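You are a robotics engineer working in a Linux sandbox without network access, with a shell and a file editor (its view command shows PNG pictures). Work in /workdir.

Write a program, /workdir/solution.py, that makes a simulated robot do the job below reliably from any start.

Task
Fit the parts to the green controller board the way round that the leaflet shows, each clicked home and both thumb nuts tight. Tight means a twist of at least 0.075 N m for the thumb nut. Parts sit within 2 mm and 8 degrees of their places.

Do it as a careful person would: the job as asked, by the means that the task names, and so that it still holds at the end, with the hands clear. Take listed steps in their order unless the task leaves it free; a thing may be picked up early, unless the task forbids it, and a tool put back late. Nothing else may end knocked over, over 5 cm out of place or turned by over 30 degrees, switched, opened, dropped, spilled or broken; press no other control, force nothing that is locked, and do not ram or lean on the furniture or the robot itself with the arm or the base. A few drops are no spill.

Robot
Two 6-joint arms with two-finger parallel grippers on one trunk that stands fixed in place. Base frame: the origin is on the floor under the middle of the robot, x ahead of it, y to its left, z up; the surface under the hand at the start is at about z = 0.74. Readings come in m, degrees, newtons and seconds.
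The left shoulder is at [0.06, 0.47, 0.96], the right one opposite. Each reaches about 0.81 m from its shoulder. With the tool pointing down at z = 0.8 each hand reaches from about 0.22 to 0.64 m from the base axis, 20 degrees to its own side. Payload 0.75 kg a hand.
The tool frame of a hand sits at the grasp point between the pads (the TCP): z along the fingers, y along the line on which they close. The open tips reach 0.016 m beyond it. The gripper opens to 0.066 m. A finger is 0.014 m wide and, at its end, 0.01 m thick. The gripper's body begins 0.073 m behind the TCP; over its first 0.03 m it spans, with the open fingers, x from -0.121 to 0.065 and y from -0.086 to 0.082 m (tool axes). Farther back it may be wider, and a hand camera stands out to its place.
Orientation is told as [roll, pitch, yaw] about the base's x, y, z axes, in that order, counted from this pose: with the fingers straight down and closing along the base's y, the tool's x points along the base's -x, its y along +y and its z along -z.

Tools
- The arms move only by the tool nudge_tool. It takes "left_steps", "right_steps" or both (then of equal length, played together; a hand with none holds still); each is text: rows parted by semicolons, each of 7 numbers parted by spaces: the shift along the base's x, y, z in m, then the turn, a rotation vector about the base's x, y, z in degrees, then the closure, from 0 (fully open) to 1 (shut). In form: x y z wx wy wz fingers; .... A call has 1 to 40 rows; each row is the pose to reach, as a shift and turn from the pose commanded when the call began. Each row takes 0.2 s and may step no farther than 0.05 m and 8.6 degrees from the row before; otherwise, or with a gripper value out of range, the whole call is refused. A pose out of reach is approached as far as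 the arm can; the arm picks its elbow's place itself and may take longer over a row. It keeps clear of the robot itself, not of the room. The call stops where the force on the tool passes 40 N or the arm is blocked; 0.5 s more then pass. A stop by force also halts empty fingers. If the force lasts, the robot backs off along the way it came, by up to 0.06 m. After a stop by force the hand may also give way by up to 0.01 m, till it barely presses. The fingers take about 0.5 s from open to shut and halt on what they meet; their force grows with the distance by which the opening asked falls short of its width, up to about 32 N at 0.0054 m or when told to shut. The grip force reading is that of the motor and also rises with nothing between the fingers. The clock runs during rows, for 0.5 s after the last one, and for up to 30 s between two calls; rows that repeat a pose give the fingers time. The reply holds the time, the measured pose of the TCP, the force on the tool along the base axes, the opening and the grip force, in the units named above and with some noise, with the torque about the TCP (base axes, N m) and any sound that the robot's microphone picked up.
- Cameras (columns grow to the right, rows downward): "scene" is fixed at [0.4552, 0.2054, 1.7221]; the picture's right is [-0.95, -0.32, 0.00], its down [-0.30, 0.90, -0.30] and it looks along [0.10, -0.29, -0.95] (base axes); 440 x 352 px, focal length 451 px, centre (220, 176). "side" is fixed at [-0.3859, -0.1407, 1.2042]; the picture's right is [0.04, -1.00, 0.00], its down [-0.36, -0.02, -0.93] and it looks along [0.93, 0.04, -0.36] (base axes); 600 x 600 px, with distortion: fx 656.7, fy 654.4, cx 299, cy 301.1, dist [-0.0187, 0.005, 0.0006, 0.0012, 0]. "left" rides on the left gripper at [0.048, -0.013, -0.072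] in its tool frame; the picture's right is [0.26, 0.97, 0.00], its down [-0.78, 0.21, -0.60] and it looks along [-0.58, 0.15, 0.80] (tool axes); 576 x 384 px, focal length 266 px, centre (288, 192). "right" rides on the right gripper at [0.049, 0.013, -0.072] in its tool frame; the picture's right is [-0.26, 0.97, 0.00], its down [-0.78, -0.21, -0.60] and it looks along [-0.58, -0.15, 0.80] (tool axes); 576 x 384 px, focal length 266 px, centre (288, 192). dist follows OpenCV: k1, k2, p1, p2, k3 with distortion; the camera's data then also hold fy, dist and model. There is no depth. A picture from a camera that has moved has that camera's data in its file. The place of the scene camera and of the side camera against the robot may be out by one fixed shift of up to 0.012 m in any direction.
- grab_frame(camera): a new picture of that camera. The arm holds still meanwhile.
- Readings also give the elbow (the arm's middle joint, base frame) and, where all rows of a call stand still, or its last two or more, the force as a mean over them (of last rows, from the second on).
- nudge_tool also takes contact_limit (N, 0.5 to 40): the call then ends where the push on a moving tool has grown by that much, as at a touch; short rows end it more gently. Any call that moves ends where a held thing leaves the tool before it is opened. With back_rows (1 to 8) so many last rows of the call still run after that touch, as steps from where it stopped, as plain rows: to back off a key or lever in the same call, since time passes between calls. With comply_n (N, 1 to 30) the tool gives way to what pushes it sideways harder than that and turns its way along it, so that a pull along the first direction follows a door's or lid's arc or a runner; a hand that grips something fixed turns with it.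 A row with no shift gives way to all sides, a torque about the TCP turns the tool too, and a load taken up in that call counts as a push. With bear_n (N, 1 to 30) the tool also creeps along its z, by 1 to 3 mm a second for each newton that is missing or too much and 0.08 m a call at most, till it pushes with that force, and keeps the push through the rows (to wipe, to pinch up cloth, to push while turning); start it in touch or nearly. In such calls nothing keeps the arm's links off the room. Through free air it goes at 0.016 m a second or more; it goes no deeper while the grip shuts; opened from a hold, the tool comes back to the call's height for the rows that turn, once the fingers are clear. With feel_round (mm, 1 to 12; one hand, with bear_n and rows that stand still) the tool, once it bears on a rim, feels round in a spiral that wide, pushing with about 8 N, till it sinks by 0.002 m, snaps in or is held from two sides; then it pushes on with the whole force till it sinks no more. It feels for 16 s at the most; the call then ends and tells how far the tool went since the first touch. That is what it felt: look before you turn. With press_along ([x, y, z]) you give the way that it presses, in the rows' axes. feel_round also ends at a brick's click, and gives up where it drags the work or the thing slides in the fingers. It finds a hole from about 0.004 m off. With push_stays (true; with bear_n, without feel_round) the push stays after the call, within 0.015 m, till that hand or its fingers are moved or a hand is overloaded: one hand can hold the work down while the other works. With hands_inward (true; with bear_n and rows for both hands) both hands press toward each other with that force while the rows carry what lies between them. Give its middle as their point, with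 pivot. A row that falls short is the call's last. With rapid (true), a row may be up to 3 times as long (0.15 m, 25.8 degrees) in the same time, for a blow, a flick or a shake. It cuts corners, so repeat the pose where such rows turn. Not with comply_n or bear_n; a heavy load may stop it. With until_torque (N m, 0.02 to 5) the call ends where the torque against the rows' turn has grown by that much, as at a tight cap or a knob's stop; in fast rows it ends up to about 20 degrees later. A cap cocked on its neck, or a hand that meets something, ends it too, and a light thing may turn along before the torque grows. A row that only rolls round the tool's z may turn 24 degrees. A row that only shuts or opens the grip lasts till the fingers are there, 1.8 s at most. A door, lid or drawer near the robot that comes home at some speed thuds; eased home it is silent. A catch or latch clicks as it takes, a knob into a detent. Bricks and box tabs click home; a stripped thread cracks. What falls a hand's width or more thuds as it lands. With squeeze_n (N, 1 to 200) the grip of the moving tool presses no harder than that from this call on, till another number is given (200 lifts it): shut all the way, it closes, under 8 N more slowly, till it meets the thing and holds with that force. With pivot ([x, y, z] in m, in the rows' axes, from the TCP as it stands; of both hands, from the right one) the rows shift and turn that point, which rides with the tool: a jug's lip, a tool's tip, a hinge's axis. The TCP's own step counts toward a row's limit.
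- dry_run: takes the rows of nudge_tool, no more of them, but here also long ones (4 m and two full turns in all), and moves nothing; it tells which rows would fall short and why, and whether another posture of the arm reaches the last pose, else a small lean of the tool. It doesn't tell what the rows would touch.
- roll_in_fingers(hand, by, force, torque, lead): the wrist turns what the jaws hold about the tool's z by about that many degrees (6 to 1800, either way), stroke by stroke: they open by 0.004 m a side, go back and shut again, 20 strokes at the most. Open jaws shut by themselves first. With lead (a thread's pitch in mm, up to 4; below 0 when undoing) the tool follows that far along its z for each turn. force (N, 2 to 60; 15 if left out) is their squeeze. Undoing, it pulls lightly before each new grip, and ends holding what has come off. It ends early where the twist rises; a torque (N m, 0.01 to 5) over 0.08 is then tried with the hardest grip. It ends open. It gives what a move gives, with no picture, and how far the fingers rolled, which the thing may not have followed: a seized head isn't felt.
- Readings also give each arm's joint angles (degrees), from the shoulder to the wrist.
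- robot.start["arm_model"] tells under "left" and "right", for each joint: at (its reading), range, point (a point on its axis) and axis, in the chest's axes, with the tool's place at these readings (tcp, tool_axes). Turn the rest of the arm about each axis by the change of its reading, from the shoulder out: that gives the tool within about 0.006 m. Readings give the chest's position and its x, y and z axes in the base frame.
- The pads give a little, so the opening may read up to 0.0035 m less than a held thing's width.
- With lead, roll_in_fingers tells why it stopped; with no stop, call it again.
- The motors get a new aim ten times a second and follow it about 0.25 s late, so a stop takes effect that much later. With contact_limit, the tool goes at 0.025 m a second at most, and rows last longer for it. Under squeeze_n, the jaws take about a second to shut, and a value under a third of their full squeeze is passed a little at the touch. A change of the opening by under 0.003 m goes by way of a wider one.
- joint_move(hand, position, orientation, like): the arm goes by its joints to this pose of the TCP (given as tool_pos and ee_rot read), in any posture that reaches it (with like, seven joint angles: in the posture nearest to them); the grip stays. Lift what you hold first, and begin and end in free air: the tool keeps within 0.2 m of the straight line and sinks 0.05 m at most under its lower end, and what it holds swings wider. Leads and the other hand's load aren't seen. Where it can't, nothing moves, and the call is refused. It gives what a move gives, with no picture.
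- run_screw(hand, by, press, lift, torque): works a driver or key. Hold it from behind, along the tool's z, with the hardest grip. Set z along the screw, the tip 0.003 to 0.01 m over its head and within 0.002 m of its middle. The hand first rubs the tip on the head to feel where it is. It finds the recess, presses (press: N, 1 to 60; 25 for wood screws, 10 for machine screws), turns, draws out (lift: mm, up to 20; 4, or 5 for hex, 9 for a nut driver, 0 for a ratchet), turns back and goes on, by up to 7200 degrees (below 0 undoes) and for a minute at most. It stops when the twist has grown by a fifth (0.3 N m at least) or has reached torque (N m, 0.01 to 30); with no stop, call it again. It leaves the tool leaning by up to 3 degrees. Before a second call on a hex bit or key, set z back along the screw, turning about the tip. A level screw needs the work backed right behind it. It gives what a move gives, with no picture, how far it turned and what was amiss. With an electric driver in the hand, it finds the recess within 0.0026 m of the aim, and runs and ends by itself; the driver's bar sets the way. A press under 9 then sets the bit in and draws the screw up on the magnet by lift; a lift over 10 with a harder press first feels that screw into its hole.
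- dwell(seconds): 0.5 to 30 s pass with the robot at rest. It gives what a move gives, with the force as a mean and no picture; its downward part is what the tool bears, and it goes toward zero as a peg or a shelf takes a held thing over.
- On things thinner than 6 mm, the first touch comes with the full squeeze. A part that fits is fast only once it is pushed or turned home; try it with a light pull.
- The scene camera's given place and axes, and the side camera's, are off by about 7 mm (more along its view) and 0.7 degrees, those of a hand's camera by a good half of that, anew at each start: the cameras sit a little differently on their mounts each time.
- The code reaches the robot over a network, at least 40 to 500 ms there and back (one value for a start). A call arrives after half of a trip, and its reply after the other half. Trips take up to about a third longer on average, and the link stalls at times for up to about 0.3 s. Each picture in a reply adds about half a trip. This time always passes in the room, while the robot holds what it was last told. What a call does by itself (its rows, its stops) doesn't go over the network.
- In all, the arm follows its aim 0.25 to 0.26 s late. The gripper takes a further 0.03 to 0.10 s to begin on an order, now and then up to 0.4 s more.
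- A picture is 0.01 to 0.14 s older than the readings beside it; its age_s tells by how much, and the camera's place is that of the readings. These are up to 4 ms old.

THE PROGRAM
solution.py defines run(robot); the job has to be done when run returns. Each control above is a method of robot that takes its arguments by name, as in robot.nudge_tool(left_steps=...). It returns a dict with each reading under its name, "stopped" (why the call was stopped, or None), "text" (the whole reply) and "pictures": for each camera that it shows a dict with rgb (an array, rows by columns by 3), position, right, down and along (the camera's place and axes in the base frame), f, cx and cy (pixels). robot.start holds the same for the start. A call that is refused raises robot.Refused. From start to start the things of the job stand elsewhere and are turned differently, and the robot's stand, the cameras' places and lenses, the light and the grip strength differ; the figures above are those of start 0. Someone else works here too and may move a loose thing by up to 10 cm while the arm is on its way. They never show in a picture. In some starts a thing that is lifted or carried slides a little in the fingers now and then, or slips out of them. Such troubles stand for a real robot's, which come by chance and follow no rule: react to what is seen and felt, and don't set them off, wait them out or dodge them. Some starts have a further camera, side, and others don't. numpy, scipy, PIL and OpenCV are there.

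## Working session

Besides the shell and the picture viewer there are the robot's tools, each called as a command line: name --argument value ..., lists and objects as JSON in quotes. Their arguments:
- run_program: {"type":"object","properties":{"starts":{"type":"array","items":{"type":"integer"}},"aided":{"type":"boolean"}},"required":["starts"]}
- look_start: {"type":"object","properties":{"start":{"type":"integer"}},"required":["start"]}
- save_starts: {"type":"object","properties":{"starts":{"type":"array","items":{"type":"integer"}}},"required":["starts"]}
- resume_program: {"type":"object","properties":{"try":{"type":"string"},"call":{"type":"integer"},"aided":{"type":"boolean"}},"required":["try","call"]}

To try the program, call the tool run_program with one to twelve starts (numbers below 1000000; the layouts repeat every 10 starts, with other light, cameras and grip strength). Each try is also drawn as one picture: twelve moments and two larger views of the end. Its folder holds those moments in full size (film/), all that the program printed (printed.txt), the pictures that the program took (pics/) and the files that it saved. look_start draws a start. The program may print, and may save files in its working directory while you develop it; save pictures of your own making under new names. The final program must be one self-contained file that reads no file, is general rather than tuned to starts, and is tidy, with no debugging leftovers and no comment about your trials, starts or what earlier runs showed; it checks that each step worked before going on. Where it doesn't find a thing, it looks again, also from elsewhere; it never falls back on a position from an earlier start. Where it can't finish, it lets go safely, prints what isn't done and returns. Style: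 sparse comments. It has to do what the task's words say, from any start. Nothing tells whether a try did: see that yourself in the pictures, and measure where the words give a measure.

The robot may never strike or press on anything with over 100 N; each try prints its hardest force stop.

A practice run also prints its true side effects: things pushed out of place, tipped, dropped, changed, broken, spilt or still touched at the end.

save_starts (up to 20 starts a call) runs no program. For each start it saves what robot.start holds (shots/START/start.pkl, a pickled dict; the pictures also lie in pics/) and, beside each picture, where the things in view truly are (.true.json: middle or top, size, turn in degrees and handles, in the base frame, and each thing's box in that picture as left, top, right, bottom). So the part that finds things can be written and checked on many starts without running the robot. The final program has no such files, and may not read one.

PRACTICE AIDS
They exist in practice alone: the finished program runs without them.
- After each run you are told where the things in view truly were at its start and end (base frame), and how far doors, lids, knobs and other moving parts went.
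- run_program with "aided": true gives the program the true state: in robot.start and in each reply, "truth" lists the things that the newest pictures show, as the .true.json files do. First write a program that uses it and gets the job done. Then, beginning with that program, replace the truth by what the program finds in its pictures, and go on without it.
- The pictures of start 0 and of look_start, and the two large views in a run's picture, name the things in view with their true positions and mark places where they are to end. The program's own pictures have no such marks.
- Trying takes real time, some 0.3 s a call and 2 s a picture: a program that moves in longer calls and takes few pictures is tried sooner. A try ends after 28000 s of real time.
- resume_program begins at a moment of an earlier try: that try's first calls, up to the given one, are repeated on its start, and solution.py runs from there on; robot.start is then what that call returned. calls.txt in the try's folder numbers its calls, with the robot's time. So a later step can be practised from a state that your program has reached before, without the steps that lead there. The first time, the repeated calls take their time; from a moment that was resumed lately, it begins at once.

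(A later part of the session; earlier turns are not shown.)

```bash
cd /workdir && cat src/scene.py src/survey.py
```

```text
from hand import *

# The leaflet's order, with each part's seat in the board's frame.
Step = namedtuple('Step', 'name x y z')
STEPS = [Step(*step) for step in (
    ('driver', -84, 47, 2.5), ('driver', -44, 47, 2.5), ('driver', -4, 47, 2.5), ('relay', 42, 47, 2.5),
    ('relay', 88, 47, 2.5), ('processor', -72, 2, 2.5), ('radio', -16, 2, 2.5), ('display', 62, -2, 2.5),
    ('nut', 29, -2, 17), ('nut', 95, -2, 17), ('wide terminal', -82, -48, 0), ('narrow terminal', -34, -48, 0),
    ('fuse', 18, -48, 0), ('knob', 78, -48, 7))]
POSTS = [(step.x, step.y) for step in STEPS if step.name in ('nut', 'knob')]
CARRY, HIGH, BENCH = 845.0, 1060.0, 445.0
LEAFLET_LEAN = rotation((-27, 0, 0))
BEAM = (pose(), (-200, -600, TABLE), (155, 600, 912))
BODY = np.vstack([box_skin(*corners, step) for *corners, step in (
    ((-23, -79, -100), (23, 79, -73), 14), ((-121, -38, -130), (65, 38, -73), 14),
    ((40, -23, -70), (58, 23, -62), 16), ((-35, -35, -240), (35, 35, -140), 35))])


@lru_cache(1000)
def finger_points(width):
    ends = np.array([finger(sign, width, 88)[0].reshape(2, 4, 3) for sign in (1, -1)])
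    return np.linspace(ends[:, 0], ends[:, 1], 18).reshape(-1, 3)


def near_beam(T):
    return (apply(T, np.vstack([BODY, finger_points(OPEN)])) - BEAM[2])[:, [0, 2]].max(1).min() < 45


class Part:
    def __init__(self, name, T, score=np.inf, share=1.0):
        self.name, self.shape, self.T, self.score, self.share = name, SHAPES[name], T, score, share
        self.sure = share > 0.55 and score > 0.3 * self.shape.radius ** 2
        self.home, self.tries, self.turned = False, 0, 0

    @property
    def box(self):
        return self.T, self.shape.low, self.shape.high

    @property
    def fallen(self):
        return tilt(self.T) > 1 or self.T[2, 3] > TABLE + 8

    def distance(self, point):
        return self.shape.distance(apply(inv(self.T), [point]))[0]

    def clashes(self, other):
        gap = min(self.distance(other.centre), other.distance(self.centre))
        return gap < (12 if other.name == self.name else 2)

    @property
    def centre(self):
        return apply(self.T, self.shape.centre)


class Scene:
    """What is known of the room, and moves that keep clear of it."""

    def __init__(self, robot):
        self.hands = [Hand(robot, side) for side in ('left', 'right')]
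        self.board = self.leaflet = self.active = None
        self.loose, self.placed, self.ground, self.seen = [], {}, [], 0
        self.trying, self.failures, self.reasons, self.doubts, self.upset = pose(), [], {}, [], set()

    @property
    def fitted(self):
        return list(self.placed.values())

    def things(self, skip=None):
        """Boxes round all that stands on the table or the board."""
        posts = [(self.board, (x - 3.5, y - 3.5, 0), (x + 3.5, y + 3.5, 19)) for x, y in POSTS]
        return [self.leaflet] + posts + [part.box for part in self.loose + self.fitted if part is not skip]

    def boxes(self, skip=None):
        boxes = [(pose(), (-2000, -2000, 0), (2000, 2000, TABLE)), BEAM]
        if self.board is not None:
            boxes += [(self.board, (-120, -78, -30), (120, 78, -18)), (self.board, (-110, -68, -30), (110, 68, 2))]
            boxes += self.things(skip)
        return boxes

    def gauge(self, skip=None, table=True):
        """A function that tells how far some points keep from everything but skip."""
        frames, lows, highs = (np.array(column, float) for column in zip(*self.boxes(skip)[0 if table else 1:]))
        frames = inv(frames)
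        turns = frames[:, :3, :3].transpose(1, 0, 2).reshape(-1, 3)
        origins = (frames[:, :3, 3] - (lows + highs) / 2).T[..., None]
        halves = (highs - lows).T[..., None] / 2

        def gap(points):
            off = np.abs((turns @ points.T).reshape(3, len(frames), -1) + origins) - halves
            return (np.sqrt((off.clip(0) ** 2).sum(0)) + off.max(0).clip(None, 0)).min()
        return gap

    def raised(self, hand, T, z):
        U = backed(T, max(0, z - T[2, 3]))
        for _ in range(60):
            if hand.reaches(U):
                break
            U = shifted(U, -4 * hand.outward(U[:3, 3]))
        return hand.solve(U)

    def tucked(self, hand, T, z):
        out = hand.outward(T[:3, 3])
        return hand.solve(tool_pose(SHOULDER[hand.side] * (1, 1, 0) + 330 * out + (0, 0, z), heading(out)))

    def route(self, hand, T):
        """Joint aims that take the hand, and what it holds, to T over everything."""
        A, gap = hand.pose_at(hand.aim), self.gauge()
        points = np.vstack([BODY, finger_points(hand.width)])
        if hand.load:
            points = np.vstack([points, apply(hand.load.T, box_skin(*hand.load.box[1:], 12))])
        ends = [hand.aim, hand.solve(T)]
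        room = min(12, *(gap(apply(hand.pose_at(q), points)) - 2 for q in ends))
        low = [[]] if min(A[2, 3], T[2, 3]) > CARRY - 5 or np.abs(ends[1] - ends[0])[:5].max() < 4 else []
        over = [[self.raised(hand, U, z) for U in (A, T)] for z in (CARRY, 870, 930, HIGH)]
        around = [[over[1][0], self.tucked(hand, A, z), self.tucked(hand, T, z), over[1][1]] for z in (950, HIGH)]
        for between in low + over + around:
            way = [ends[0], *between, ends[1]]
            poses = [hand.pose_at(q) for a, b in zip(way, way[1:])
                     for q in np.linspace(a, b, int(max(abs(b - a)) / 3) + 2)]
            if all(gap(apply(U, points)) > room for U in poses):
                if not any(map(near_beam, poses)) or hand.passes(way[1:]):
                    return way[1:]
        raise Setback('no clear way')

    def travel(self, hand, T):
        if self.active not in (None, hand):
            self.park(self.active)
        self.active, self.trying = hand, T
        way = self.route(hand, T)
        if hand.tool[2, 3] < CARRY - 10 and len(way) > 1:
            hand.line(hand.pose_at(way.pop(0)))
        last = way.pop() if T[2, 3] < CARRY - 10 and len(way) > 1 else None
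        eased = [a + share * (b - a) for a, b in zip([hand.aim] + way, way) for share in (0.04, 1)]
        hand.sweep(eased, hold=2 if last is None else 0)
        if last is not None:
            hand.line(T, hold=2)

    def lift(self, hand):
        if hand.tool[2, 3] < CARRY - 10:
            under = hand.load and OVERHANG - apply(hand.tool @ hand.load.T, hand.load.shape.corners)[:, 0].min()
            if under and under > 0:
                hand.line(shifted(hand.tool, (under, 0, 4)), 6)
            hand.line(hand.pose_at(self.raised(hand, hand.tool, CARRY)))

    def perch(self, hand, turn=30, span=220, lean=0):
        """A pose high over everything, with the arm turned inward."""
        yaw = turn if hand.side == 'right' else -turn
        return tool_pose(SHOULDER[hand.side] * (1, 1, 0) + rz(yaw) @ (span, 0, HIGH), yaw, lean)

    def room(self, gap, T, points):
        """How far the points of a tool at T keep from things and from the sides of the bench."""
        points = apply(T, points)
        if self.board is None:
            return gap(points)
        return min(gap(points), BENCH - np.abs(apply(inv(self.board), points)[:, 0]).max())

    def allowed(self, hand, T):
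        """Whether the robot will come down on a pose; close to its own frame it has to be asked."""
        if not near_beam(T):
            return True
        way = [lifted(backed(T, 35), max(0, z - T[2, 3] - 35)) for z in (HIGH, 930, CARRY, 0)] + [T]
        return hand.passes([self.raised(hand, shifted(U, (-6, 0, 0)), 0) for U in way])

    def wariness(self, T):
        """The cost of trying again at a pose where something has gone wrong."""
        near = [U for U in self.failures if norm((T - U)[:2, 3]) < 40]
        return sum(4 * np.exp(-(norm(rotvec(T @ inv(U))) / 20) ** 2) for U in near)

    def park(self, hand):
        self.active = hand
        self.travel(hand, self.perch(hand))
        self.active = None

    def viewpoint(self, hand, point, distance, spins=range(-150, 151, 30), leans=range(-15, 46, 15), slant=11, floor=0):
        """A pose from which the hand's camera sees the point at about this slant, clear of the fingers, or None."""
        choices = []
        for lean, spin, aside, stretch in product(leans, spins, (14, 24), (1, 1.2, 1.5, 1.9)):
            R = tool_pose((0, 0, 0), heading(hand.outward(point)), lean)[:3, :3] @ rz(spin)
            sight = ry(-aside)[:, 2]
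            T = pose(R, point - R @ (hand.mount[:3, 3] + distance * stretch * sight))
            off = abs(np.degrees(np.arccos(-(R @ sight)[2])) - slant)
            cost = stretch + (max(0, off - 11) / 25) ** 2 + np.abs(hand.solve(T) - hand.aim).max() / 400
            T = lifted(T, max(0, floor - T[2, 3]))
            choices.append((cost + abs(lean) / 200 + self.wariness(T), T))
        gap, points = self.gauge(), np.vstack([BODY, finger_points(OPEN)])
        for _, T in sorted(choices, key=lambda choice: choice[0]):
            sight = np.linspace(point + (0, 0, 40), (T @ hand.mount)[:3, 3], 12)[2:]
            if hand.reaches(T) and self.room(gap, T, points) > 16 and gap(sight) > 14 and self.allowed(hand, T):
                return T
        return None

    def look_at(self, hand, point, distance, **choices):
        T = self.viewpoint(hand, point, distance, **choices)
        if T is None:
            return None
        self.travel(hand, T)
        if hand.closure:
            hand.grip(OPEN)
        return hand.look()
from scene import *

FIELD = level_grid(400, 2)[45:265]
# Inward turns and leans of a hand that looks for the board.
SCANS = [((30, 10), (45, -10), (60, 10)), ((60, -10), (45, 10), (30, -10)), ((35, 30), (55, 30), (75, 10))]


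class Missing(Setback):
    """A long search has not turned a part up."""


def leaflet_frame(offset, yaw):
    return pose(rz(yaw) @ LEAFLET_LEAN, (0, offset, TABLE - BOARD_TOP))


def find_leaflet(views, board):
    """The leaflet as a box: the leaning plane behind the board on which the pictures agree best."""
    def texture(view):
        logs, clear = np.log(view.image().mean(2) + 10), np.float32(cv2.erode(view.clear, np.ones((9, 9))))
        detail = blur(logs, 1.5) - blur(logs * clear, 7) / (blur(clear, 7) + 1e-6)
        return np.tanh(detail * 5) * clear

    textures = [(inv(board) @ view.camera, texture(view)) for view in views]
    u, v = np.meshgrid(np.arange(-420, 421, 6.0), np.arange(46, 280, 6.0))
    sheet = np.dstack([u, 0 * u, v])

    def agreement(plane):
        points = apply(leaflet_frame(*plane), sheet)
        seen = np.array([sample(image, project(camera, points), cv2.BORDER_CONSTANT) for camera, image in textures])
        return (seen.sum(0) ** 2 - (seen ** 2).sum(0)).sum() / ((seen ** 2).sum() + 10)

    plane = max(product(range(60, 220, 6), range(-28, 29, 4)), key=agreement)
    for step in (2, 0.7):
        plane = max(plane + step * level_grid(2, 1)[..., :2].reshape(-1, 2) * (1, 0.5), key=agreement)
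    frame = board @ leaflet_frame(*plane)
    flats = [laid_flat(view, view.camera, apply(frame, sheet), 2) for view in views]
    green = sum((greenness(rgb) > 0.15) * usable for rgb, usable in flats) / (sum(usable for _, usable in flats) + 0.5)
    printed = u[0, (green > 0.5).sum(0) >= 4]
    if agreement(plane) < 0.3 or len(printed) < 15:
        return None
    first, last = printed[0] - 30, printed[-1] + 30
    return frame, (min(first, last - 440), 0, 0), (max(last, first + 440), 100, 300)


def thingness(view, points):
    """How much each point of the table looks like a small thing, and how well it is seen."""
    rgb, usable = laid_flat(view, view.camera, points, 0.4)
    usable = cv2.erode(usable, np.ones((3, 3)))
    tint, edges = np.dsplit(features(np.float32(rgb)) * usable[..., None], 2)
    plain = cv2.medianBlur(np.uint8(norm(tint, axis=2) * 255 + (1 - usable) * 40), 31) < 60
    plain = ndimage.minimum_filter(plain, 13)
    colour = norm(blur(tint, 2) - blur(tint, 10), axis=2)
    corners = blur(norm(edges, axis=2), 3.5) - norm(blur(edges, 3.5), axis=2)
    return (0.5 * colour + corners) * plain, blur(usable, 4) ** 3


def best_views(views, point, count):
    def worth(view):
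        share = view.shows(project(view.camera, point + level_grid(20, 10))).mean()
        return share ** 3 / max(norm(view.camera[:3, 3] - point), 120)

    views = sorted(views, key=worth, reverse=True)[:count]
    return [view for view in views if worth(view) >= 0.4 * worth(views[0])]


def upright(names):
    return [(name, pose(None, (0, 0, TABLE))) for name in names]


def lying(names):
    return [(name, rest) for name in names for rest in attitudes(SHAPES[name], TABLE) if tilt(rest) > 1]


def identify(point, views, kinds):
    """The part that best explains what the views show at a point, or None. Kinds are names with poses."""
    views = best_views(views, point, 3)
    patches, guesses = [Patch(view, view.camera, point, 75, 1.5) for view in views[:2]], []
    for name, rest in kinds:
        shape = SHAPES[name]
        T = shifted(rest, (point - apply(rest, shape.centre)) * (1, 1, 0))
        trials = best_turn(shape, T, patches, level_grid(4 + 0.6 * shape.radius, 1.5), (0, 0, 1),
                           turns(shape, T, min(36, 800 / shape.radius)))
        guesses.append((name, max(trials, key=score_of)))
    guesses.sort(key=lambda guess: -guess[1].score)
    patches, found = [Patch(view, view.camera, point, 75, 0.8) for view in views], []
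    for name, guess in guesses[:3]:
        shape = SHAPES[name]
        if guess.share > 0.1 and guess.score > 0.5 * guesses[0][1].score:
            for angle in turns(shape, guess.T, 90 if shape.radius < 18 else 180):
                T = turned(guess.T, apply(guess.T, shape.centre), (0, 0, angle))
                found.append(Part(name, *refine(shape, T, patches, level_grid(4, 0.4), steps=(14, 7))))
    best = max(found, key=score_of, default=None)
    return best if best and best.share > 0.38 and best.score > 0.12 * best.shape.radius ** 2 else None


def spot_on_board(name, board, views):
    """The part, in any attitude, if the views show it lying on the board."""
    shape, matches = SHAPES[name], []
    rests = attitudes(shape, BOARD_TOP + 3)
    for point in apply(board, [(x, y, 10) for x in (-74, 0, 74) for y in (-34, 34)]):
        patches = [Patch(view, view.camera, point, 55 + shape.radius, 1.1) for view in best_views(views, point, 2)]
        matches.append(max(rough_matches(shape, point, patches, rests, 39), key=score_of))
    parts = [identify(apply(match.T, shape.centre), views, [(name, rest) for rest in rests])
             for match in sorted(matches, key=score_of)[-3:]]
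    parts = [part for part in parts if part and part.score > 0.25 * shape.radius ** 2
             and (np.abs(apply(inv(board), part.centre)[:2]) < (112, 70)).all()]
    return max(parts, key=score_of, default=None)


class Surveyor(Scene):
    def wake(self):
        """Lift both hands clear of the table."""
        for hand in self.hands * 4:
            if norm((hand.tool - self.perch(hand))[:3, 3]) > 40:
                try:
                    hand.jump(hand.solve(self.perch(hand)))
                except Setback:
                    pass
        for hand in self.hands:
            hand.grip(OPEN)

    def scan(self, hand, turn, lean):
        self.travel(hand, self.perch(hand, turn, 350, lean))
        return hand.look()

    def find_board(self):
        views, unknown = {hand: [] for hand in self.hands}, self.hands
        for ways in SCANS:
            spots = []
            for hand in self.hands:
                views[hand] += [self.scan(hand, *way) for way in ways]
                spots += [spot_board(view) for view in views[hand][-len(ways):]]
            unknown = [hand for hand in unknown if not find_fingers(hand, views[hand])]
            if unknown and ways is SCANS[0]:
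                continue
            for _, board in sorted(spots, key=lambda spot: -spot[0])[:4]:
                hand = min(self.hands, key=lambda hand: norm(board[:3, 3] - SHOULDER[hand.side]))
                try:
                    self.study_board(hand, board, views[hand])
                    self.main, self.helper = hand, self.hands[1 - self.hands.index(hand)]
                    return
                except Setback:
                    self.board, hand.sightings, hand.offsets = None, [], np.zeros(6)
        raise Setback('the board was not found')

    def study_board(self, hand, guess, views):
        """Find the board and the leaflet exactly, and with them the arm's errors."""
        far = self.look_at(hand, guess[:3, 3], 330, floor=HIGH, spins=(0,), leans=(0, -10, 10, 20))
        score, board = spot_board(far) if far else (0, None)
        if score < 0.5:
            raise Setback('no board is there')
        if board[:2, 1] @ board[:2, 3] < 0:
            board = board @ pose(rz(180))
        self.board, self.leaflet = board, (board @ leaflet_frame(20, 0), (-450, 0, 0), (450, 100, 300))
        view = self.look_at(hand, apply(board, (0, -10, 0)), 215) or far
        score, seen = spot_board(view)
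        for turn in (0, 180):
            found = register(view, seen @ pose(rz(turn)), 12)
            if found:
                break
        else:
            raise Setback('the print on the board was not made out')
        hand.sightings = [(view.joints, found[1])]
        self.board = calibrate(hand, seen @ pose(rz(turn)), True)
        self.leaflet = (self.board @ leaflet_frame(55, 0), (-450, 0, 0), (450, 100, 300))
        views = views + [far, view]
        back = heading(self.board[:3, 1])
        for x, y, distance, yaw, lean in ((50, 0, 200, 0, 0), (-30, 0, 220, 10, 10), (70, -20, 150, -60, 0),
                                          (-50, -10, 160, 40, 25), (40, -30, 150, 90, -12), (0, -20, 140, -20, 10)):
            point = apply(self.board, (x, y, 0))
            spin = wrap(heading(hand.outward(point)) - back - yaw)
            view = self.look_at(hand, point, distance, spins=(spin, spin / 2), leans=(lean, lean + 12, lean + 25))
            found = view and register(view, self.board, 8 if len(hand.sightings) < 3 else 4)
            if found:
                views.append(view)
                hand.sightings.append((view.joints, found[1]))
                self.board = calibrate(hand, self.board, True)
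        if len(hand.sightings) < 4:
            raise Setback('the board was seen from too few sides')
        self.leaflet = find_leaflet(views, self.board) or self.leaflet

    def field(self):
        return apply(self.board, FIELD) * (1, 1, 0) + (0, 0, TABLE + 12)

    def observe(self, views, faintest):
        """Bring the list of loose parts up to date with what the views show of the table."""
        names = sorted({step.name for step in STEPS if step not in self.placed})
        points, kinds = self.field(), upright(names) + lying(sorted(self.upset.intersection(names)))
        views = [view.without([BEAM, self.leaflet]) for view in views]
        board = [(self.board, (-118, -76, -22), (118, 76, -19)), (self.board, (-110, -68, -3), (110, 68, 3))]
        board += [part.box for part in self.fitted]
        marks, covers = np.array([thingness(view.without(board), points) for view in views]).swapaxes(0, 1)
        marks, cover = (marks * covers).sum(0) / (covers.sum(0) + 0.3), covers.sum(0)
        self.seen += cover
        peaks = ndimage.maximum_filter(marks, 13)
        for part in list(self.loose):
            cell = np.unravel_index(norm(points - part.centre, axis=2).argmin(), cover.shape)
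            if cover[cell] > 0.9 and peaks[cell] < 0.06:
                self.lose(part)
        spots = (marks == peaks) & (marks > faintest)
        for point in points[spots][np.argsort(-marks[spots])]:
            if not any(part.sure and part.distance(point) < 12 for part in self.loose):
                part = identify(point, views, kinds)
                if part:
                    self.admit(part)

    def admit(self, part):
        """List a part, unless what is listed at its place has fitted the pictures better."""
        if all(part.score > other.score for other in self.loose if part.clashes(other)):
            self.enter(part)

    def enter(self, part):
        self.loose = [other for other in self.loose if not part.clashes(other)] + [part]
        if part.sure:
            self.ground.append(part.centre[:2])

    def lose(self, part):
        self.loose = [other for other in self.loose if other is not part]
        self.seen = np.minimum(self.seen, norm(self.field() - part.centre, axis=2) / 100 - 1.3)

    def doubt(self, part):
        """Forget a part that a closer look did not bear out, and be wary of finding it there again."""
        self.doubts.append(part)
        self.lose(part)

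    def doubted(self, part):
        return sum(other.name == part.name and norm(other.centre - part.centre) < 15 for other in self.doubts)

    def look_round(self, aims, spins=range(-150, 151, 30)):
        views = []
        for point in aims:
            for hand in sorted(self.hands, key=lambda hand: hand is not self.main):
                view = hand.sightings and self.look_at(hand, point, 240, spins=spins)
                if view:
                    views.append(view)
                    break
        return views

    def survey(self):
        aims = [(200, -10), (190, -170), (0, -130), (0, -230), (-190, -170), (-190, -10)]
        self.observe(self.look_round([apply(self.board, (x, y, -10)) for x, y in aims]), 0.2)

    def search_board(self, name):
        """Look whether a part has come to lie on the board."""
        views = [self.look_at(self.main, apply(self.board, (x, 0, 0)), 170) for x in (-75, 0, 75)]
        part = any(views) and spot_on_board(name, self.board, [view.without(self.things()) for view in views if view])
        if part:
            part.score = np.inf
            self.loose.append(part)

    def seek(self, name):
        """Look over the least known parts of the table until parts of this kind turn up; returns them."""
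        points, views = self.field(), []
        x, y = FIELD[..., 0], FIELD[..., 1]
        behind = apply(inv(self.leaflet[0]), points)[..., 1] > -15
        likely = (np.abs(x) < 360) & (y > -280) & (points[..., 0] > 175) & ~(behind & (y > 60))
        likely &= np.maximum(np.abs(x) - 122, np.abs(y) - 80) > 0
        for attempt in range(24):
            parts = [part for part in self.loose if part.name == name and self.doubted(part) <= 1 + attempt // 6]
            if parts:
                return [part for part in parts if part.score >= 0.4 * max(map(score_of, parts))]
            if attempt % 7 == 6:
                self.upset.add(name)
                self.search_board(name)
                continue
            need = blur(np.float32(likely * np.exp(-1.5 * self.seen)), 25)
            aim = points[np.unravel_index((need * likely).argmax(), need.shape)]
            spins = [(spin + 90 * attempt + 180) % 360 - 180 for spin in (-30, 0, 30)]
            fresh = self.look_round([aim], spins) or self.look_round([aim])
            self.seen = self.seen + 0.7 * (norm(points - aim, axis=2) < 60)
            if fresh:
                views = views[-1:] + fresh
                self.observe(views, 0.08)
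        raise Missing('no %s was found' % name)
```

```bash
cd /workdir && cat src/plan.py src/hand.py
```

```text
from survey import *

# For each kind of part: the heights between which it is gripped, how far it goes in,
# and the height and opening at which the fingertips can press it home.
Fit = namedtuple('Fit', 'tips top depth face straddle')
FITS = {'driver': Fit(13.2, 22, 6, 22, 0), 'relay': Fit(15, 26, 7, 31, 0), 'processor': Fit(6.3, 10.9, 6, 11.1, 0),
        'radio': Fit(6.3, 10.1, 6, 10.1, 11), 'display': Fit(4.2, 10.1, 6, 10.1, 27), 'nut': Fit(6.5, 13, 4.5, 13, 0),
        'wide terminal': Fit(11, 21, 8, 23, 0), 'narrow terminal': Fit(11, 21, 8, 23, 0),
        'fuse': Fit(12.5, 22, 10, 22, 0), 'knob': Fit(5, 15, 12, 17, 0)}
PAD = np.array([(x, 0, 15.6 - up) for up in np.arange(0, 16, 0.5) for x in np.arange(-7, 12, 0.2)
                if -1.5 - 0.36 * up <= x <= 8.2 + 0.2 * up])
LEANS = (3, *range(-48, 55, 6))
Grasp = namedtuple('Grasp', 'hold width cost')
Choice = namedtuple('Choice', 'cost grasp place')
Plan = namedtuple('Plan', 'cost hand grasp start goal final')
cost_of = attrgetter('cost')


def lean_of(hold):
    """The lean of the tool at which a part that it holds so is upright."""
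    return heading((-hold[2, 2], -hold[2, 0]))


def gripped(name):
    """The corners of the solids that lie between the pads."""
    return np.vstack([corners for corners, *_ in SHAPES[name].solids
                      if corners[:, 2].max() > FITS[name].tips and corners[:, 2].min() < FITS[name].top])


def pads_at(yaw, lean, point, span):
    """The tool's pose with its tips at the point's height and the lowest span of its pads centred on it."""
    pad = apply(tool_pose((0, 0, 0), 0, lean), PAD)
    low = pad[:, 2].min()
    return tool_pose(point - rz(yaw) @ (pad[pad[:, 2] < low + span, 0].mean(), 0, low), yaw, lean)


@lru_cache(None)
def grasps(name):
    """Poses of the tool in the part's frame, with the pads flat on two opposite faces."""
    fit, corners, found = FITS[name], gripped(name), []
    middle = (corners.max(0) + corners.min(0))[:2] / 2
    for yaw, lean in product(range(0, SHAPES[name].period or 1, 90), LEANS):
        by_ends = fit.top < 11 and yaw % 180 > 0
        tips = 4.2 if by_ends else fit.tips  # at a card's ends no socket is in the fingers' way
        if name == 'driver':
            tips += 0.4 + max(0, -lean) / 18  # the tips have to pass over the card
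        hold, width = pads_at(yaw, lean, np.r_[middle, tips], fit.top - tips), np.ptp((corners @ rz(yaw))[:, 1])
        if name == 'nut' and 0 <= lean <= 6:
            hold = shifted(hold, 1.3 * hold[:3, 0])  # nearer to the axis about which the wrist rolls
        if width < 50:
            found.append(Grasp(hold, width, (lean / 25) ** 2 + by_ends * (width / 20) ** 2))
    return found


def makeshift_grasps(part):
    """Ways to take a part up by its main solid, however it lies; also askew, for the pads will square it."""
    shape, choices = part.shape, []
    body, corners = apply(part.T, shape.solids[0][0]), apply(part.T, shape.corners)
    middle = body.mean(0)
    tips = max(middle[2] - 5.5, corners[:, 2].min() + 3)
    for turn in range(0, 360, 90 if shape.period else 10):
        axis = part.T[:3, :3] @ rz(turn)[0]
        yaw = heading(axis) - 90
        length, width, _ = 2 * np.abs((corners - middle) @ rz(yaw)).max(0)
        if abs(axis[2]) > (0.7 if shape.period else 0.1) or width > 52:
            continue
        most = max(heading((width, length)) - 20, 25) if shape.period else 1
        for lean, higher, aside in product(range(-48, 55, 3), (0, 2.5), (0, -7, 7) if length > 35 else (0,)):
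            point = np.r_[middle[:2], tips + higher] + rz(yaw)[:, 0] * aside
            grasp = Grasp(inv(part.T) @ pads_at(yaw, lean, point, 8), width, 0)
            cost = (lean / 30) ** 2 + (axis[2] / 0.2) ** 2 + (width / 25) ** 2 + higher / 2 + abs(aside) / 3
            cost += letting_go(shape, grasp).cost
            for skew in range(-45, 46, 5):
                spread = (width + 16 * abs(np.sin(np.radians(skew)))) / np.cos(np.radians(skew))
                if abs(skew) <= most and spread < OPEN - 6 and cost < np.inf:
                    place = shifted(pose(rz(skew)) @ shifted(part.T, -point), point)
                    choices.append(Choice(cost + 8 * (skew / most) ** 2, grasp._replace(width=spread), place))
    return choices


def presses(name):
    fit, shape = FITS[name], SHAPES[name]
    middle = np.array([2 * (name == 'driver'), 0, fit.face])
    return [Grasp(pads_at(yaw, lean, middle, 0.4), fit.straddle, (lean / 20) ** 2)
            for yaw, lean in product(range(0, shape.period or 1, 180 if fit.straddle else 90), LEANS)]


def letting_go(shape, grasp):
    """A pose in which to let go of a part over a level, as upright and as low as the gripper allows."""
    upright, choices = lean_of(grasp.hold), []
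    for lean in np.unique(np.clip(upright, -np.arange(30, 91, 5), np.arange(30, 91, 5))):
        tool = tool_pose((0, 0, 0), heading(grasp.hold[:3, 1]) - 90, lean)
        T = tool @ inv(grasp.hold)
        foot = apply(T, shape.corners)[:, 2].min()
        floor = min(foot, apply(tool, BODY)[:, 2].min() - 7, apply(tool, finger_points(grasp.width))[:, 2].min() - 1.5)
        if foot - floor < 25:
            choices.append(Choice(((upright - lean) / 6) ** 2 + (foot - floor) / 4, grasp,
                                  shifted(T, -np.r_[apply(T, shape.centre)[:2], floor])))
    return min(choices, key=cost_of, default=Choice(np.inf, grasp, pose()))


def strain(hand, T):
    """How awkward it is for the arm to come down on each pose; infinite if it can't."""
    _, _, elbow, _, pitch, roll = hand.solve(T).T
    cost = ((49 - elbow).clip(0) / 9) ** 2 + ((30 - pitch).clip(0) / 10) ** 2 + (roll / 300) ** 2
    return np.where(hand.reaches(T) & hand.reaches(lifted(T, 35)), cost, np.inf)


class Planner(Surveyor):
    def hindrance(self, gap, T, width):
        """How tight or doubtful it is for the tool to come down on a pose; infinite if it would touch something."""
        fingers = body = np.inf
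        for U in (T, backed(T, 15), backed(T, 35)):
            fingers = min(fingers, self.room(gap, U, finger_points(min(round(width) + 8, OPEN))))
            body = min(body, self.room(gap, U, BODY))
            if fingers < 1 or body < 4:
                return np.inf
        return (2.5 / fingers) ** 2 + (12 / body) ** 2 + self.wariness(T)

    def choose(self, hand, gap, shape, place, grasp):
        """The cost of a grasp on an upright part at a place, which may count as turned by its symmetry."""
        places = np.array([place @ pose(rz(turn)) for turn in shape.alike])
        costs = strain(hand, places @ grasp.hold) + grasp.cost
        best = Choice(np.inf, grasp, place)
        for i in np.argsort(costs):
            if costs[i] + 0.5 < best.cost:
                cost = costs[i] + self.hindrance(gap, places[i] @ grasp.hold, grasp.width)
                if cost < best.cost and self.allowed(hand, places[i] @ grasp.hold):
                    best = Choice(cost, grasp, places[i])
        return best

    def fits(self, part, seat):
        """The cost of each grasp at the seat. The flatter the camera sees the part, the less exactly."""
        gap, choices = self.gauge(part), []
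        for grasp in grasps(part.name):
            fit, lean = self.choose(self.main, gap, part.shape, seat, grasp), lean_of(grasp.hold)
            more = (lean / 4) ** 4 if part.name == 'nut' else np.tan(np.radians(27 + lean)) ** 2
            choices.append(fit._replace(cost=fit.cost + more))
        return choices

    def picks(self, hand, part):
        """The easiest few ways, unlike each other, for a hand to take up a part that is only to be moved."""
        gap, choices, best = self.gauge(part), makeshift_grasps(part), []
        if not choices:
            return best
        tools = np.array([choice.place @ choice.grasp.hold for choice in choices])
        costs, checked = strain(hand, tools) + [choice.cost for choice in choices], set()
        while len(best) < 8 and costs.min() < (best[0].cost + 8 if best else np.inf):
            i = costs.argmin()
            if i not in checked:
                checked.add(i)
                costs[i] += self.hindrance(gap, tools[i], choices[i].grasp.width)
                continue
            if self.allowed(hand, tools[i]):
                best.append(choices[i]._replace(cost=costs[i]))
            costs[norm((tools - tools[i])[:, :3, :3], axis=(1, 2)) < 0.3] = np.inf
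        return best

    def plan(self, part, seat):
        """The easiest next move of a part: to its seat, or first to a free spot on the table."""
        gap, fits = self.gauge(part), self.fits(part, seat)
        best = Plan(np.inf, self.main, None, None, None, False)
        for fit in sorted(fits, key=cost_of):
            if fit.cost < best.cost and not part.fallen:
                pick = self.choose(self.main, gap, part.shape, part.T, fit.grasp._replace(cost=fit.cost))
                best = min(best, Plan(pick.cost, self.main, fit.grasp, pick.place, fit.place, True), key=cost_of)
        for hand, toll in ((self.main, 5), (self.helper, 9)):
            if min(fits, key=cost_of).cost + toll < best.cost:
                staged = self.staging(part, hand, self.picks(hand, part), fits)
                best = min(best, staged._replace(cost=staged.cost + toll), key=cost_of)
        return best

    def spots(self, part):
        """Free places that are surely on the table, each with a cost."""
        corners = apply(self.board, [(x, y, 0) for x in (-115, 115) for y in (-75, 75)])[:, :2]
        hull, gap = ConvexHull(np.vstack([corners, *self.ground])).equations, self.gauge(part, table=False)
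        for spot in self.field()[::12, ::12][self.seen[::12, ::12] > 0.5] * (1, 1, 0) + (0, 0, TABLE):
            free = gap(spot[None] + (0, 0, 5)) - (2 * part.shape.radius if part.fallen else part.shape.high[1])
            if free > 10 and (hull[:, :2] @ spot[:2] + hull[:, 2]).max() < 0 and spot[0] > BEAM[2][0] + 130:
                yield spot, (30 if part.fallen else 15) / free + norm(spot - part.centre) / 500

    def staging(self, part, hand, picks, fits):
        """The best way for a hand to leave a part on the table, where the main hand can take it up for a fit."""
        best = Plan(np.inf, hand, None, None, None, False)
        picks = [(pick, letting_go(part.shape, pick.grasp)) for pick in picks]
        fits = [(fit, pose(rz(turn)) @ fit.grasp.hold) for fit in sorted(fits, key=cost_of)[:12]
                for turn in range(0, 360, part.shape.period or 45)]
        spots = [(pose(rz(yaw), spot), cost) for spot, cost in self.spots(part) for yaw in range(0, 360, 20)]
        if not picks or not spots:
            return best
        places, bounds = map(np.array, zip(*spots))
        firsts = np.array([max(pick.cost, end.cost) + strain(hand, places @ end.place @ pick.grasp.hold)
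                           for pick, end in picks])
        seconds = np.array([fit.cost + strain(self.main, places @ hold) for fit, hold in fits])
        bounds += firsts.min(0) + seconds.min(0)
        gap, beside = self.gauge(part), self.gauge(part, table=False)
        outline = box_skin(*part.box[1:], 10)
        for i in np.argsort(bounds)[:600]:
            if bounds[i] + 0.7 < best.cost and beside(apply(places[i], outline)) > 12:
                (pick, end), (fit, hold) = picks[firsts[:, i].argmin()], fits[seconds[:, i].argmin()]
                A, B = places[i] @ end.place @ pick.grasp.hold, places[i] @ hold
                cost = bounds[i] + self.hindrance(gap, A, pick.grasp.width) + self.hindrance(gap, B, fit.grasp.width)
                if cost < best.cost and self.allowed(hand, A) and self.allowed(self.main, B):
                    best = Plan(cost, hand, pick.grasp, pick.place, places[i] @ end.place, False)
        return best
from board import *

OPEN = 66.0
JOINT_RANGE = np.array([[-120, -60, 22, -85, 14, -170], [120, 69, 160, 85, 122, 170]])
STIFFNESS = np.array([3, 6, 6, 1, 3, 0.5])  # N m a degree
OVERHANG = 198.0  # a part nearer than this may stand under the edge of the robot's beam


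def backed(T, height):
    """The tool's pose this much higher on its way to T, which runs along the fingers under the beam's edge."""
    slant = T[:2, 2] / T[2, 2] * (T[0, 3] < OVERHANG and T[0, 2] < 0)
    return shifted(T, (*slant * min(height, 50), height))


class Setback(Exception):
    """A step did not work as planned."""


class Hand:
    """One arm with its gripper and camera. Poses are true ones, unless called command or reading."""

    def __init__(self, robot, side):
        self.robot, self.side, self.reply = robot, side, robot.start
        self.offsets, self.mount_shift, self.sightings = np.zeros(6), np.zeros(6), []
        self.closure, self.way, self.load, self.snapped = 0.0, np.ones(6), None, False
        self.take_stock()

    def take_stock(self):
        self.command, self.aim = self.reading, self.joints

    @property
    def reading(self):
        turn = Rotation.from_euler('xyz', self.reply[self.side + '_ee_rot'], degrees=True).as_matrix()
        return pose(turn @ DOWN, np.array(self.reply[self.side + '_tool_pos']) * 1000)

    @property
    def joints(self):
        return inverse(self.side, self.reading)

    @property
    def tool(self):
        return self.pose_at(self.joints)

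    @property
    def mount(self):
        return remount(self.side, self.mount_shift)

    @property
    def width(self):
        return self.reply[self.side + '_gripper_width'] * 1000

    @property
    def force(self):
        return np.array(self.reply.get(self.side + '_mean force', self.reply[self.side + '_force']))

    def call(self, control, **arguments):
        """Use a control, and keep track of whether a part was last heard to snap in or to pop out."""
        try:
            self.reply = getattr(self.robot, control)(**arguments)
        except self.robot.Refused as refusal:
            raise Setback(refusal) from None
        for line in re.findall('^heard.*', self.reply['text'], re.MULTILINE):
            for sound in re.findall('snap|click|pop', line):
                self.snapped = sound != 'pop'

    def pose_at(self, q):
        return forward(self.side, q + self.offsets)

    def solve(self, T):
        return inverse(self.side, T) - self.offsets

    def reaches(self, T):
        q = self.solve(T)
        return ((q > JOINT_RANGE[0]) & (q < JOINT_RANGE[1])).all(-1)

    def outward(self, point):
        d = (point - SHOULDER[self.side]) * (1, 1, 0)
        return d / norm(d)

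    def lead(self, q):
        """How far each joint's command must lead it to overcome friction on the way to q."""
        self.way = np.where(np.abs(q - self.aim) > (0.05, 0.02, 0.3, 0.1, 0.05, 0.1), np.sign(q - self.aim), self.way)
        self.aim = q
        span = norm((forward(self.side, q)[:3, 3] - SHOULDER[self.side])[:2])
        return np.where(self.way > 0, (0.12, -0.25, 0.1, 0.15, 0.15, 0.15),
                        (-0.12, -min(0.3 + 0.0045 * span, 2.9), -0.65, -0.15, -0.2, -0.15))

    def rows(self, commands):
        return [np.r_[(T - self.command)[:3, 3] / 1000, rotvec(T @ inv(self.command)), self.closure] for T in commands]

    def steps(self, rows):
        return {self.side + '_steps': ';'.join(' '.join('%.6f' % v for v in row) for row in rows)}

    def passes(self, aims):
        """Whether the robot would go through these joint aims without meeting its own frame."""
        way = [q for a, b in zip([self.aim] + aims, aims) for q in np.linspace(a, b, 40 // len(aims) + 1)[1:]]
        rows = self.rows([forward(self.side, q) for q in way])
        for before, row in zip(rows, rows[1:]):
            if norm(row[3:6] - before[3:6]) > 180:
                row[3:6] *= 1 - 360 / norm(row[3:6])
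        return not re.search('body|no clear posture', self.robot.dry_run(**self.steps(rows))['text'])

    def send(self, commands, **options):
        for first in range(0, len(commands), 40):
            batch = commands[first:first + 40]
            self.call('nudge_tool', **self.steps(self.rows(batch)), **options)
            self.command = batch[-1]
            if self.reply['stopped'] or 'out of reach' in self.reply['text']:
                reason = self.reply['stopped'] or 'out of reach'
                self.jump(self.joints)
                raise Setback('the arm stopped short: %s' % reason)

    def jump(self, q):
        """Go by the robot's own joint move, which also tells exactly where the command is."""
        command = forward(self.side, q)
        angles = Rotation.from_matrix(command[:3, :3] @ DOWN).as_euler('xyz', degrees=True)
        self.take_stock()
        self.call('joint_move', hand=self.side, position=list(command[:3, 3] / 1000), orientation=list(angles))
        self.take_stock()
        if self.reply['stopped']:
            raise Setback('the arm stopped short: %s' % self.reply['stopped'])
        self.command = command

    def sweep(self, aims, hold=0, **options):
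        """Turn the joints through the aims."""
        commands, a = [], inverse(self.side, self.command)
        for q in aims:
            b = q + self.lead(q)
            fine = [forward(self.side, joints) for joints in np.linspace(a, b, 11)]
            steps = np.array([untwist(inv(A) @ B) for A, B in zip(fine, fine[1:])])
            count = int(10 * max(norm(steps[:, :3], axis=1).max() / 42, norm(steps[:, 3:], axis=1).max() / 8)) + 1
            commands += [forward(self.side, joints) for joints in np.linspace(a, b, count + 1)[1:]]
            a = b
        self.send(commands + commands[-1:] * hold, **options)

    def straight(self, A, B, pace=15):
        """Joint aims along the straight way from pose A to pose B."""
        shift, turn = (B - A)[:3, 3], rotvec(B @ inv(A))
        count = int(max(norm(shift) / pace, norm(turn) / 6)) + 1
        shares = np.r_[[0.1 / count] if norm(shift) > 8 else [], np.arange(1, count + 1) / count]
        return [self.solve(pose(rotation(turn * s) @ A[:3, :3], A[:3, 3] + shift * s)) for s in shares]

    def line(self, T, pace=15, **options):
        self.sweep(self.straight(self.pose_at(self.aim), T, pace), **options)

    def rise(self, height):
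        self.line(lifted(self.pose_at(self.aim), height))

    def glide(self, T, gain=0.0, push=0.0):
        """Go on to T with the lead that the joints have now, and push down with push newtons more.

        The waist and elbow stick in a descent, so the other joints make up the tool's error, by gain.
        """
        J, free, trim = jacobian(self.side, self.aim)[:3], [1, 3, 4], np.zeros(6)
        error = (self.pose_at(self.aim) - self.tool)[:3, 3]
        trim[free] = np.linalg.solve(J[:, free].T @ J[:, free] + 0.3 * np.eye(3), J[:, free].T @ error)
        trim = gain * trim.clip(-1.5, 1.5) - np.degrees(J[2]) / 1000 * push / STIFFNESS
        start, q = inverse(self.side, self.command), self.solve(T)
        change, self.aim = q - self.aim + trim, q
        self.send([forward(self.side, start + share * change) for share in (0.5, 1, 1)])

    def descend(self, T, tolerance=1.1, tries=3):
        """Come down on T in steady strokes, each joint's friction taken up first; returns what is missing."""
        for again in range(tries):
            if again:
                self.line(backed(T, 30))
            self.sweep([self.solve(backed(T, height)) + (0, 0, -bend, 0, bend, 0)
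                        for height, bend in ((37, 2), (31, 0.5), (23, 0))], hold=1)
            for height, gain in ((14, 1), (6, 0.6), (0, 0.5)):
                self.glide(backed(T, height), gain)
            error = (T - self.tool)[:3, 3]
            if norm(error * (1, 1, 0.5)) < tolerance:
                break
        return error

    def rest(self):
        """Move the command to the middle of the joints' friction, so that the arm stops creeping."""
        q = self.joints
        sag = (0, 0.0023 * norm((self.tool[:3, 3] - SHOULDER[self.side])[:2]), 0.28, 0, 0, 0)
        self.send([forward(self.side, a) for a in np.linspace(inverse(self.side, self.command), q - sag, 4)[1:]])
        self.aim = q

    def spin(self, angle, **options):
        """Roll the wrist alone to this angle."""
        start = inverse(self.side, self.command)
        rolls = np.linspace(start[5], angle, int(abs(angle - start[5]) / 22) + 2)[1:]
        for batch in np.array_split(rolls, int(abs(angle - start[5]) / 165) + 1):
            self.send([forward(self.side, np.r_[start[:5], roll]) for roll in batch], **options)
        self.aim = np.r_[self.aim[:5], angle]

    def meets_twist(self, angle, torque):
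        """Roll the wrist towards this angle; true if it is stopped by that torque."""
        try:
            self.spin(angle, until_torque=torque)
        except Setback as stop:
            if 'torque' not in str(stop):
                raise
            return True
        return False

    def grip(self, width, **options):
        self.closure = float(np.clip(1 - width / OPEN, 0, 1))
        self.send([self.command] * 3, **options)

    def look(self):
        return View(self, self.robot.grab_frame(camera=self.side)['pictures'][self.side], self.width)
```

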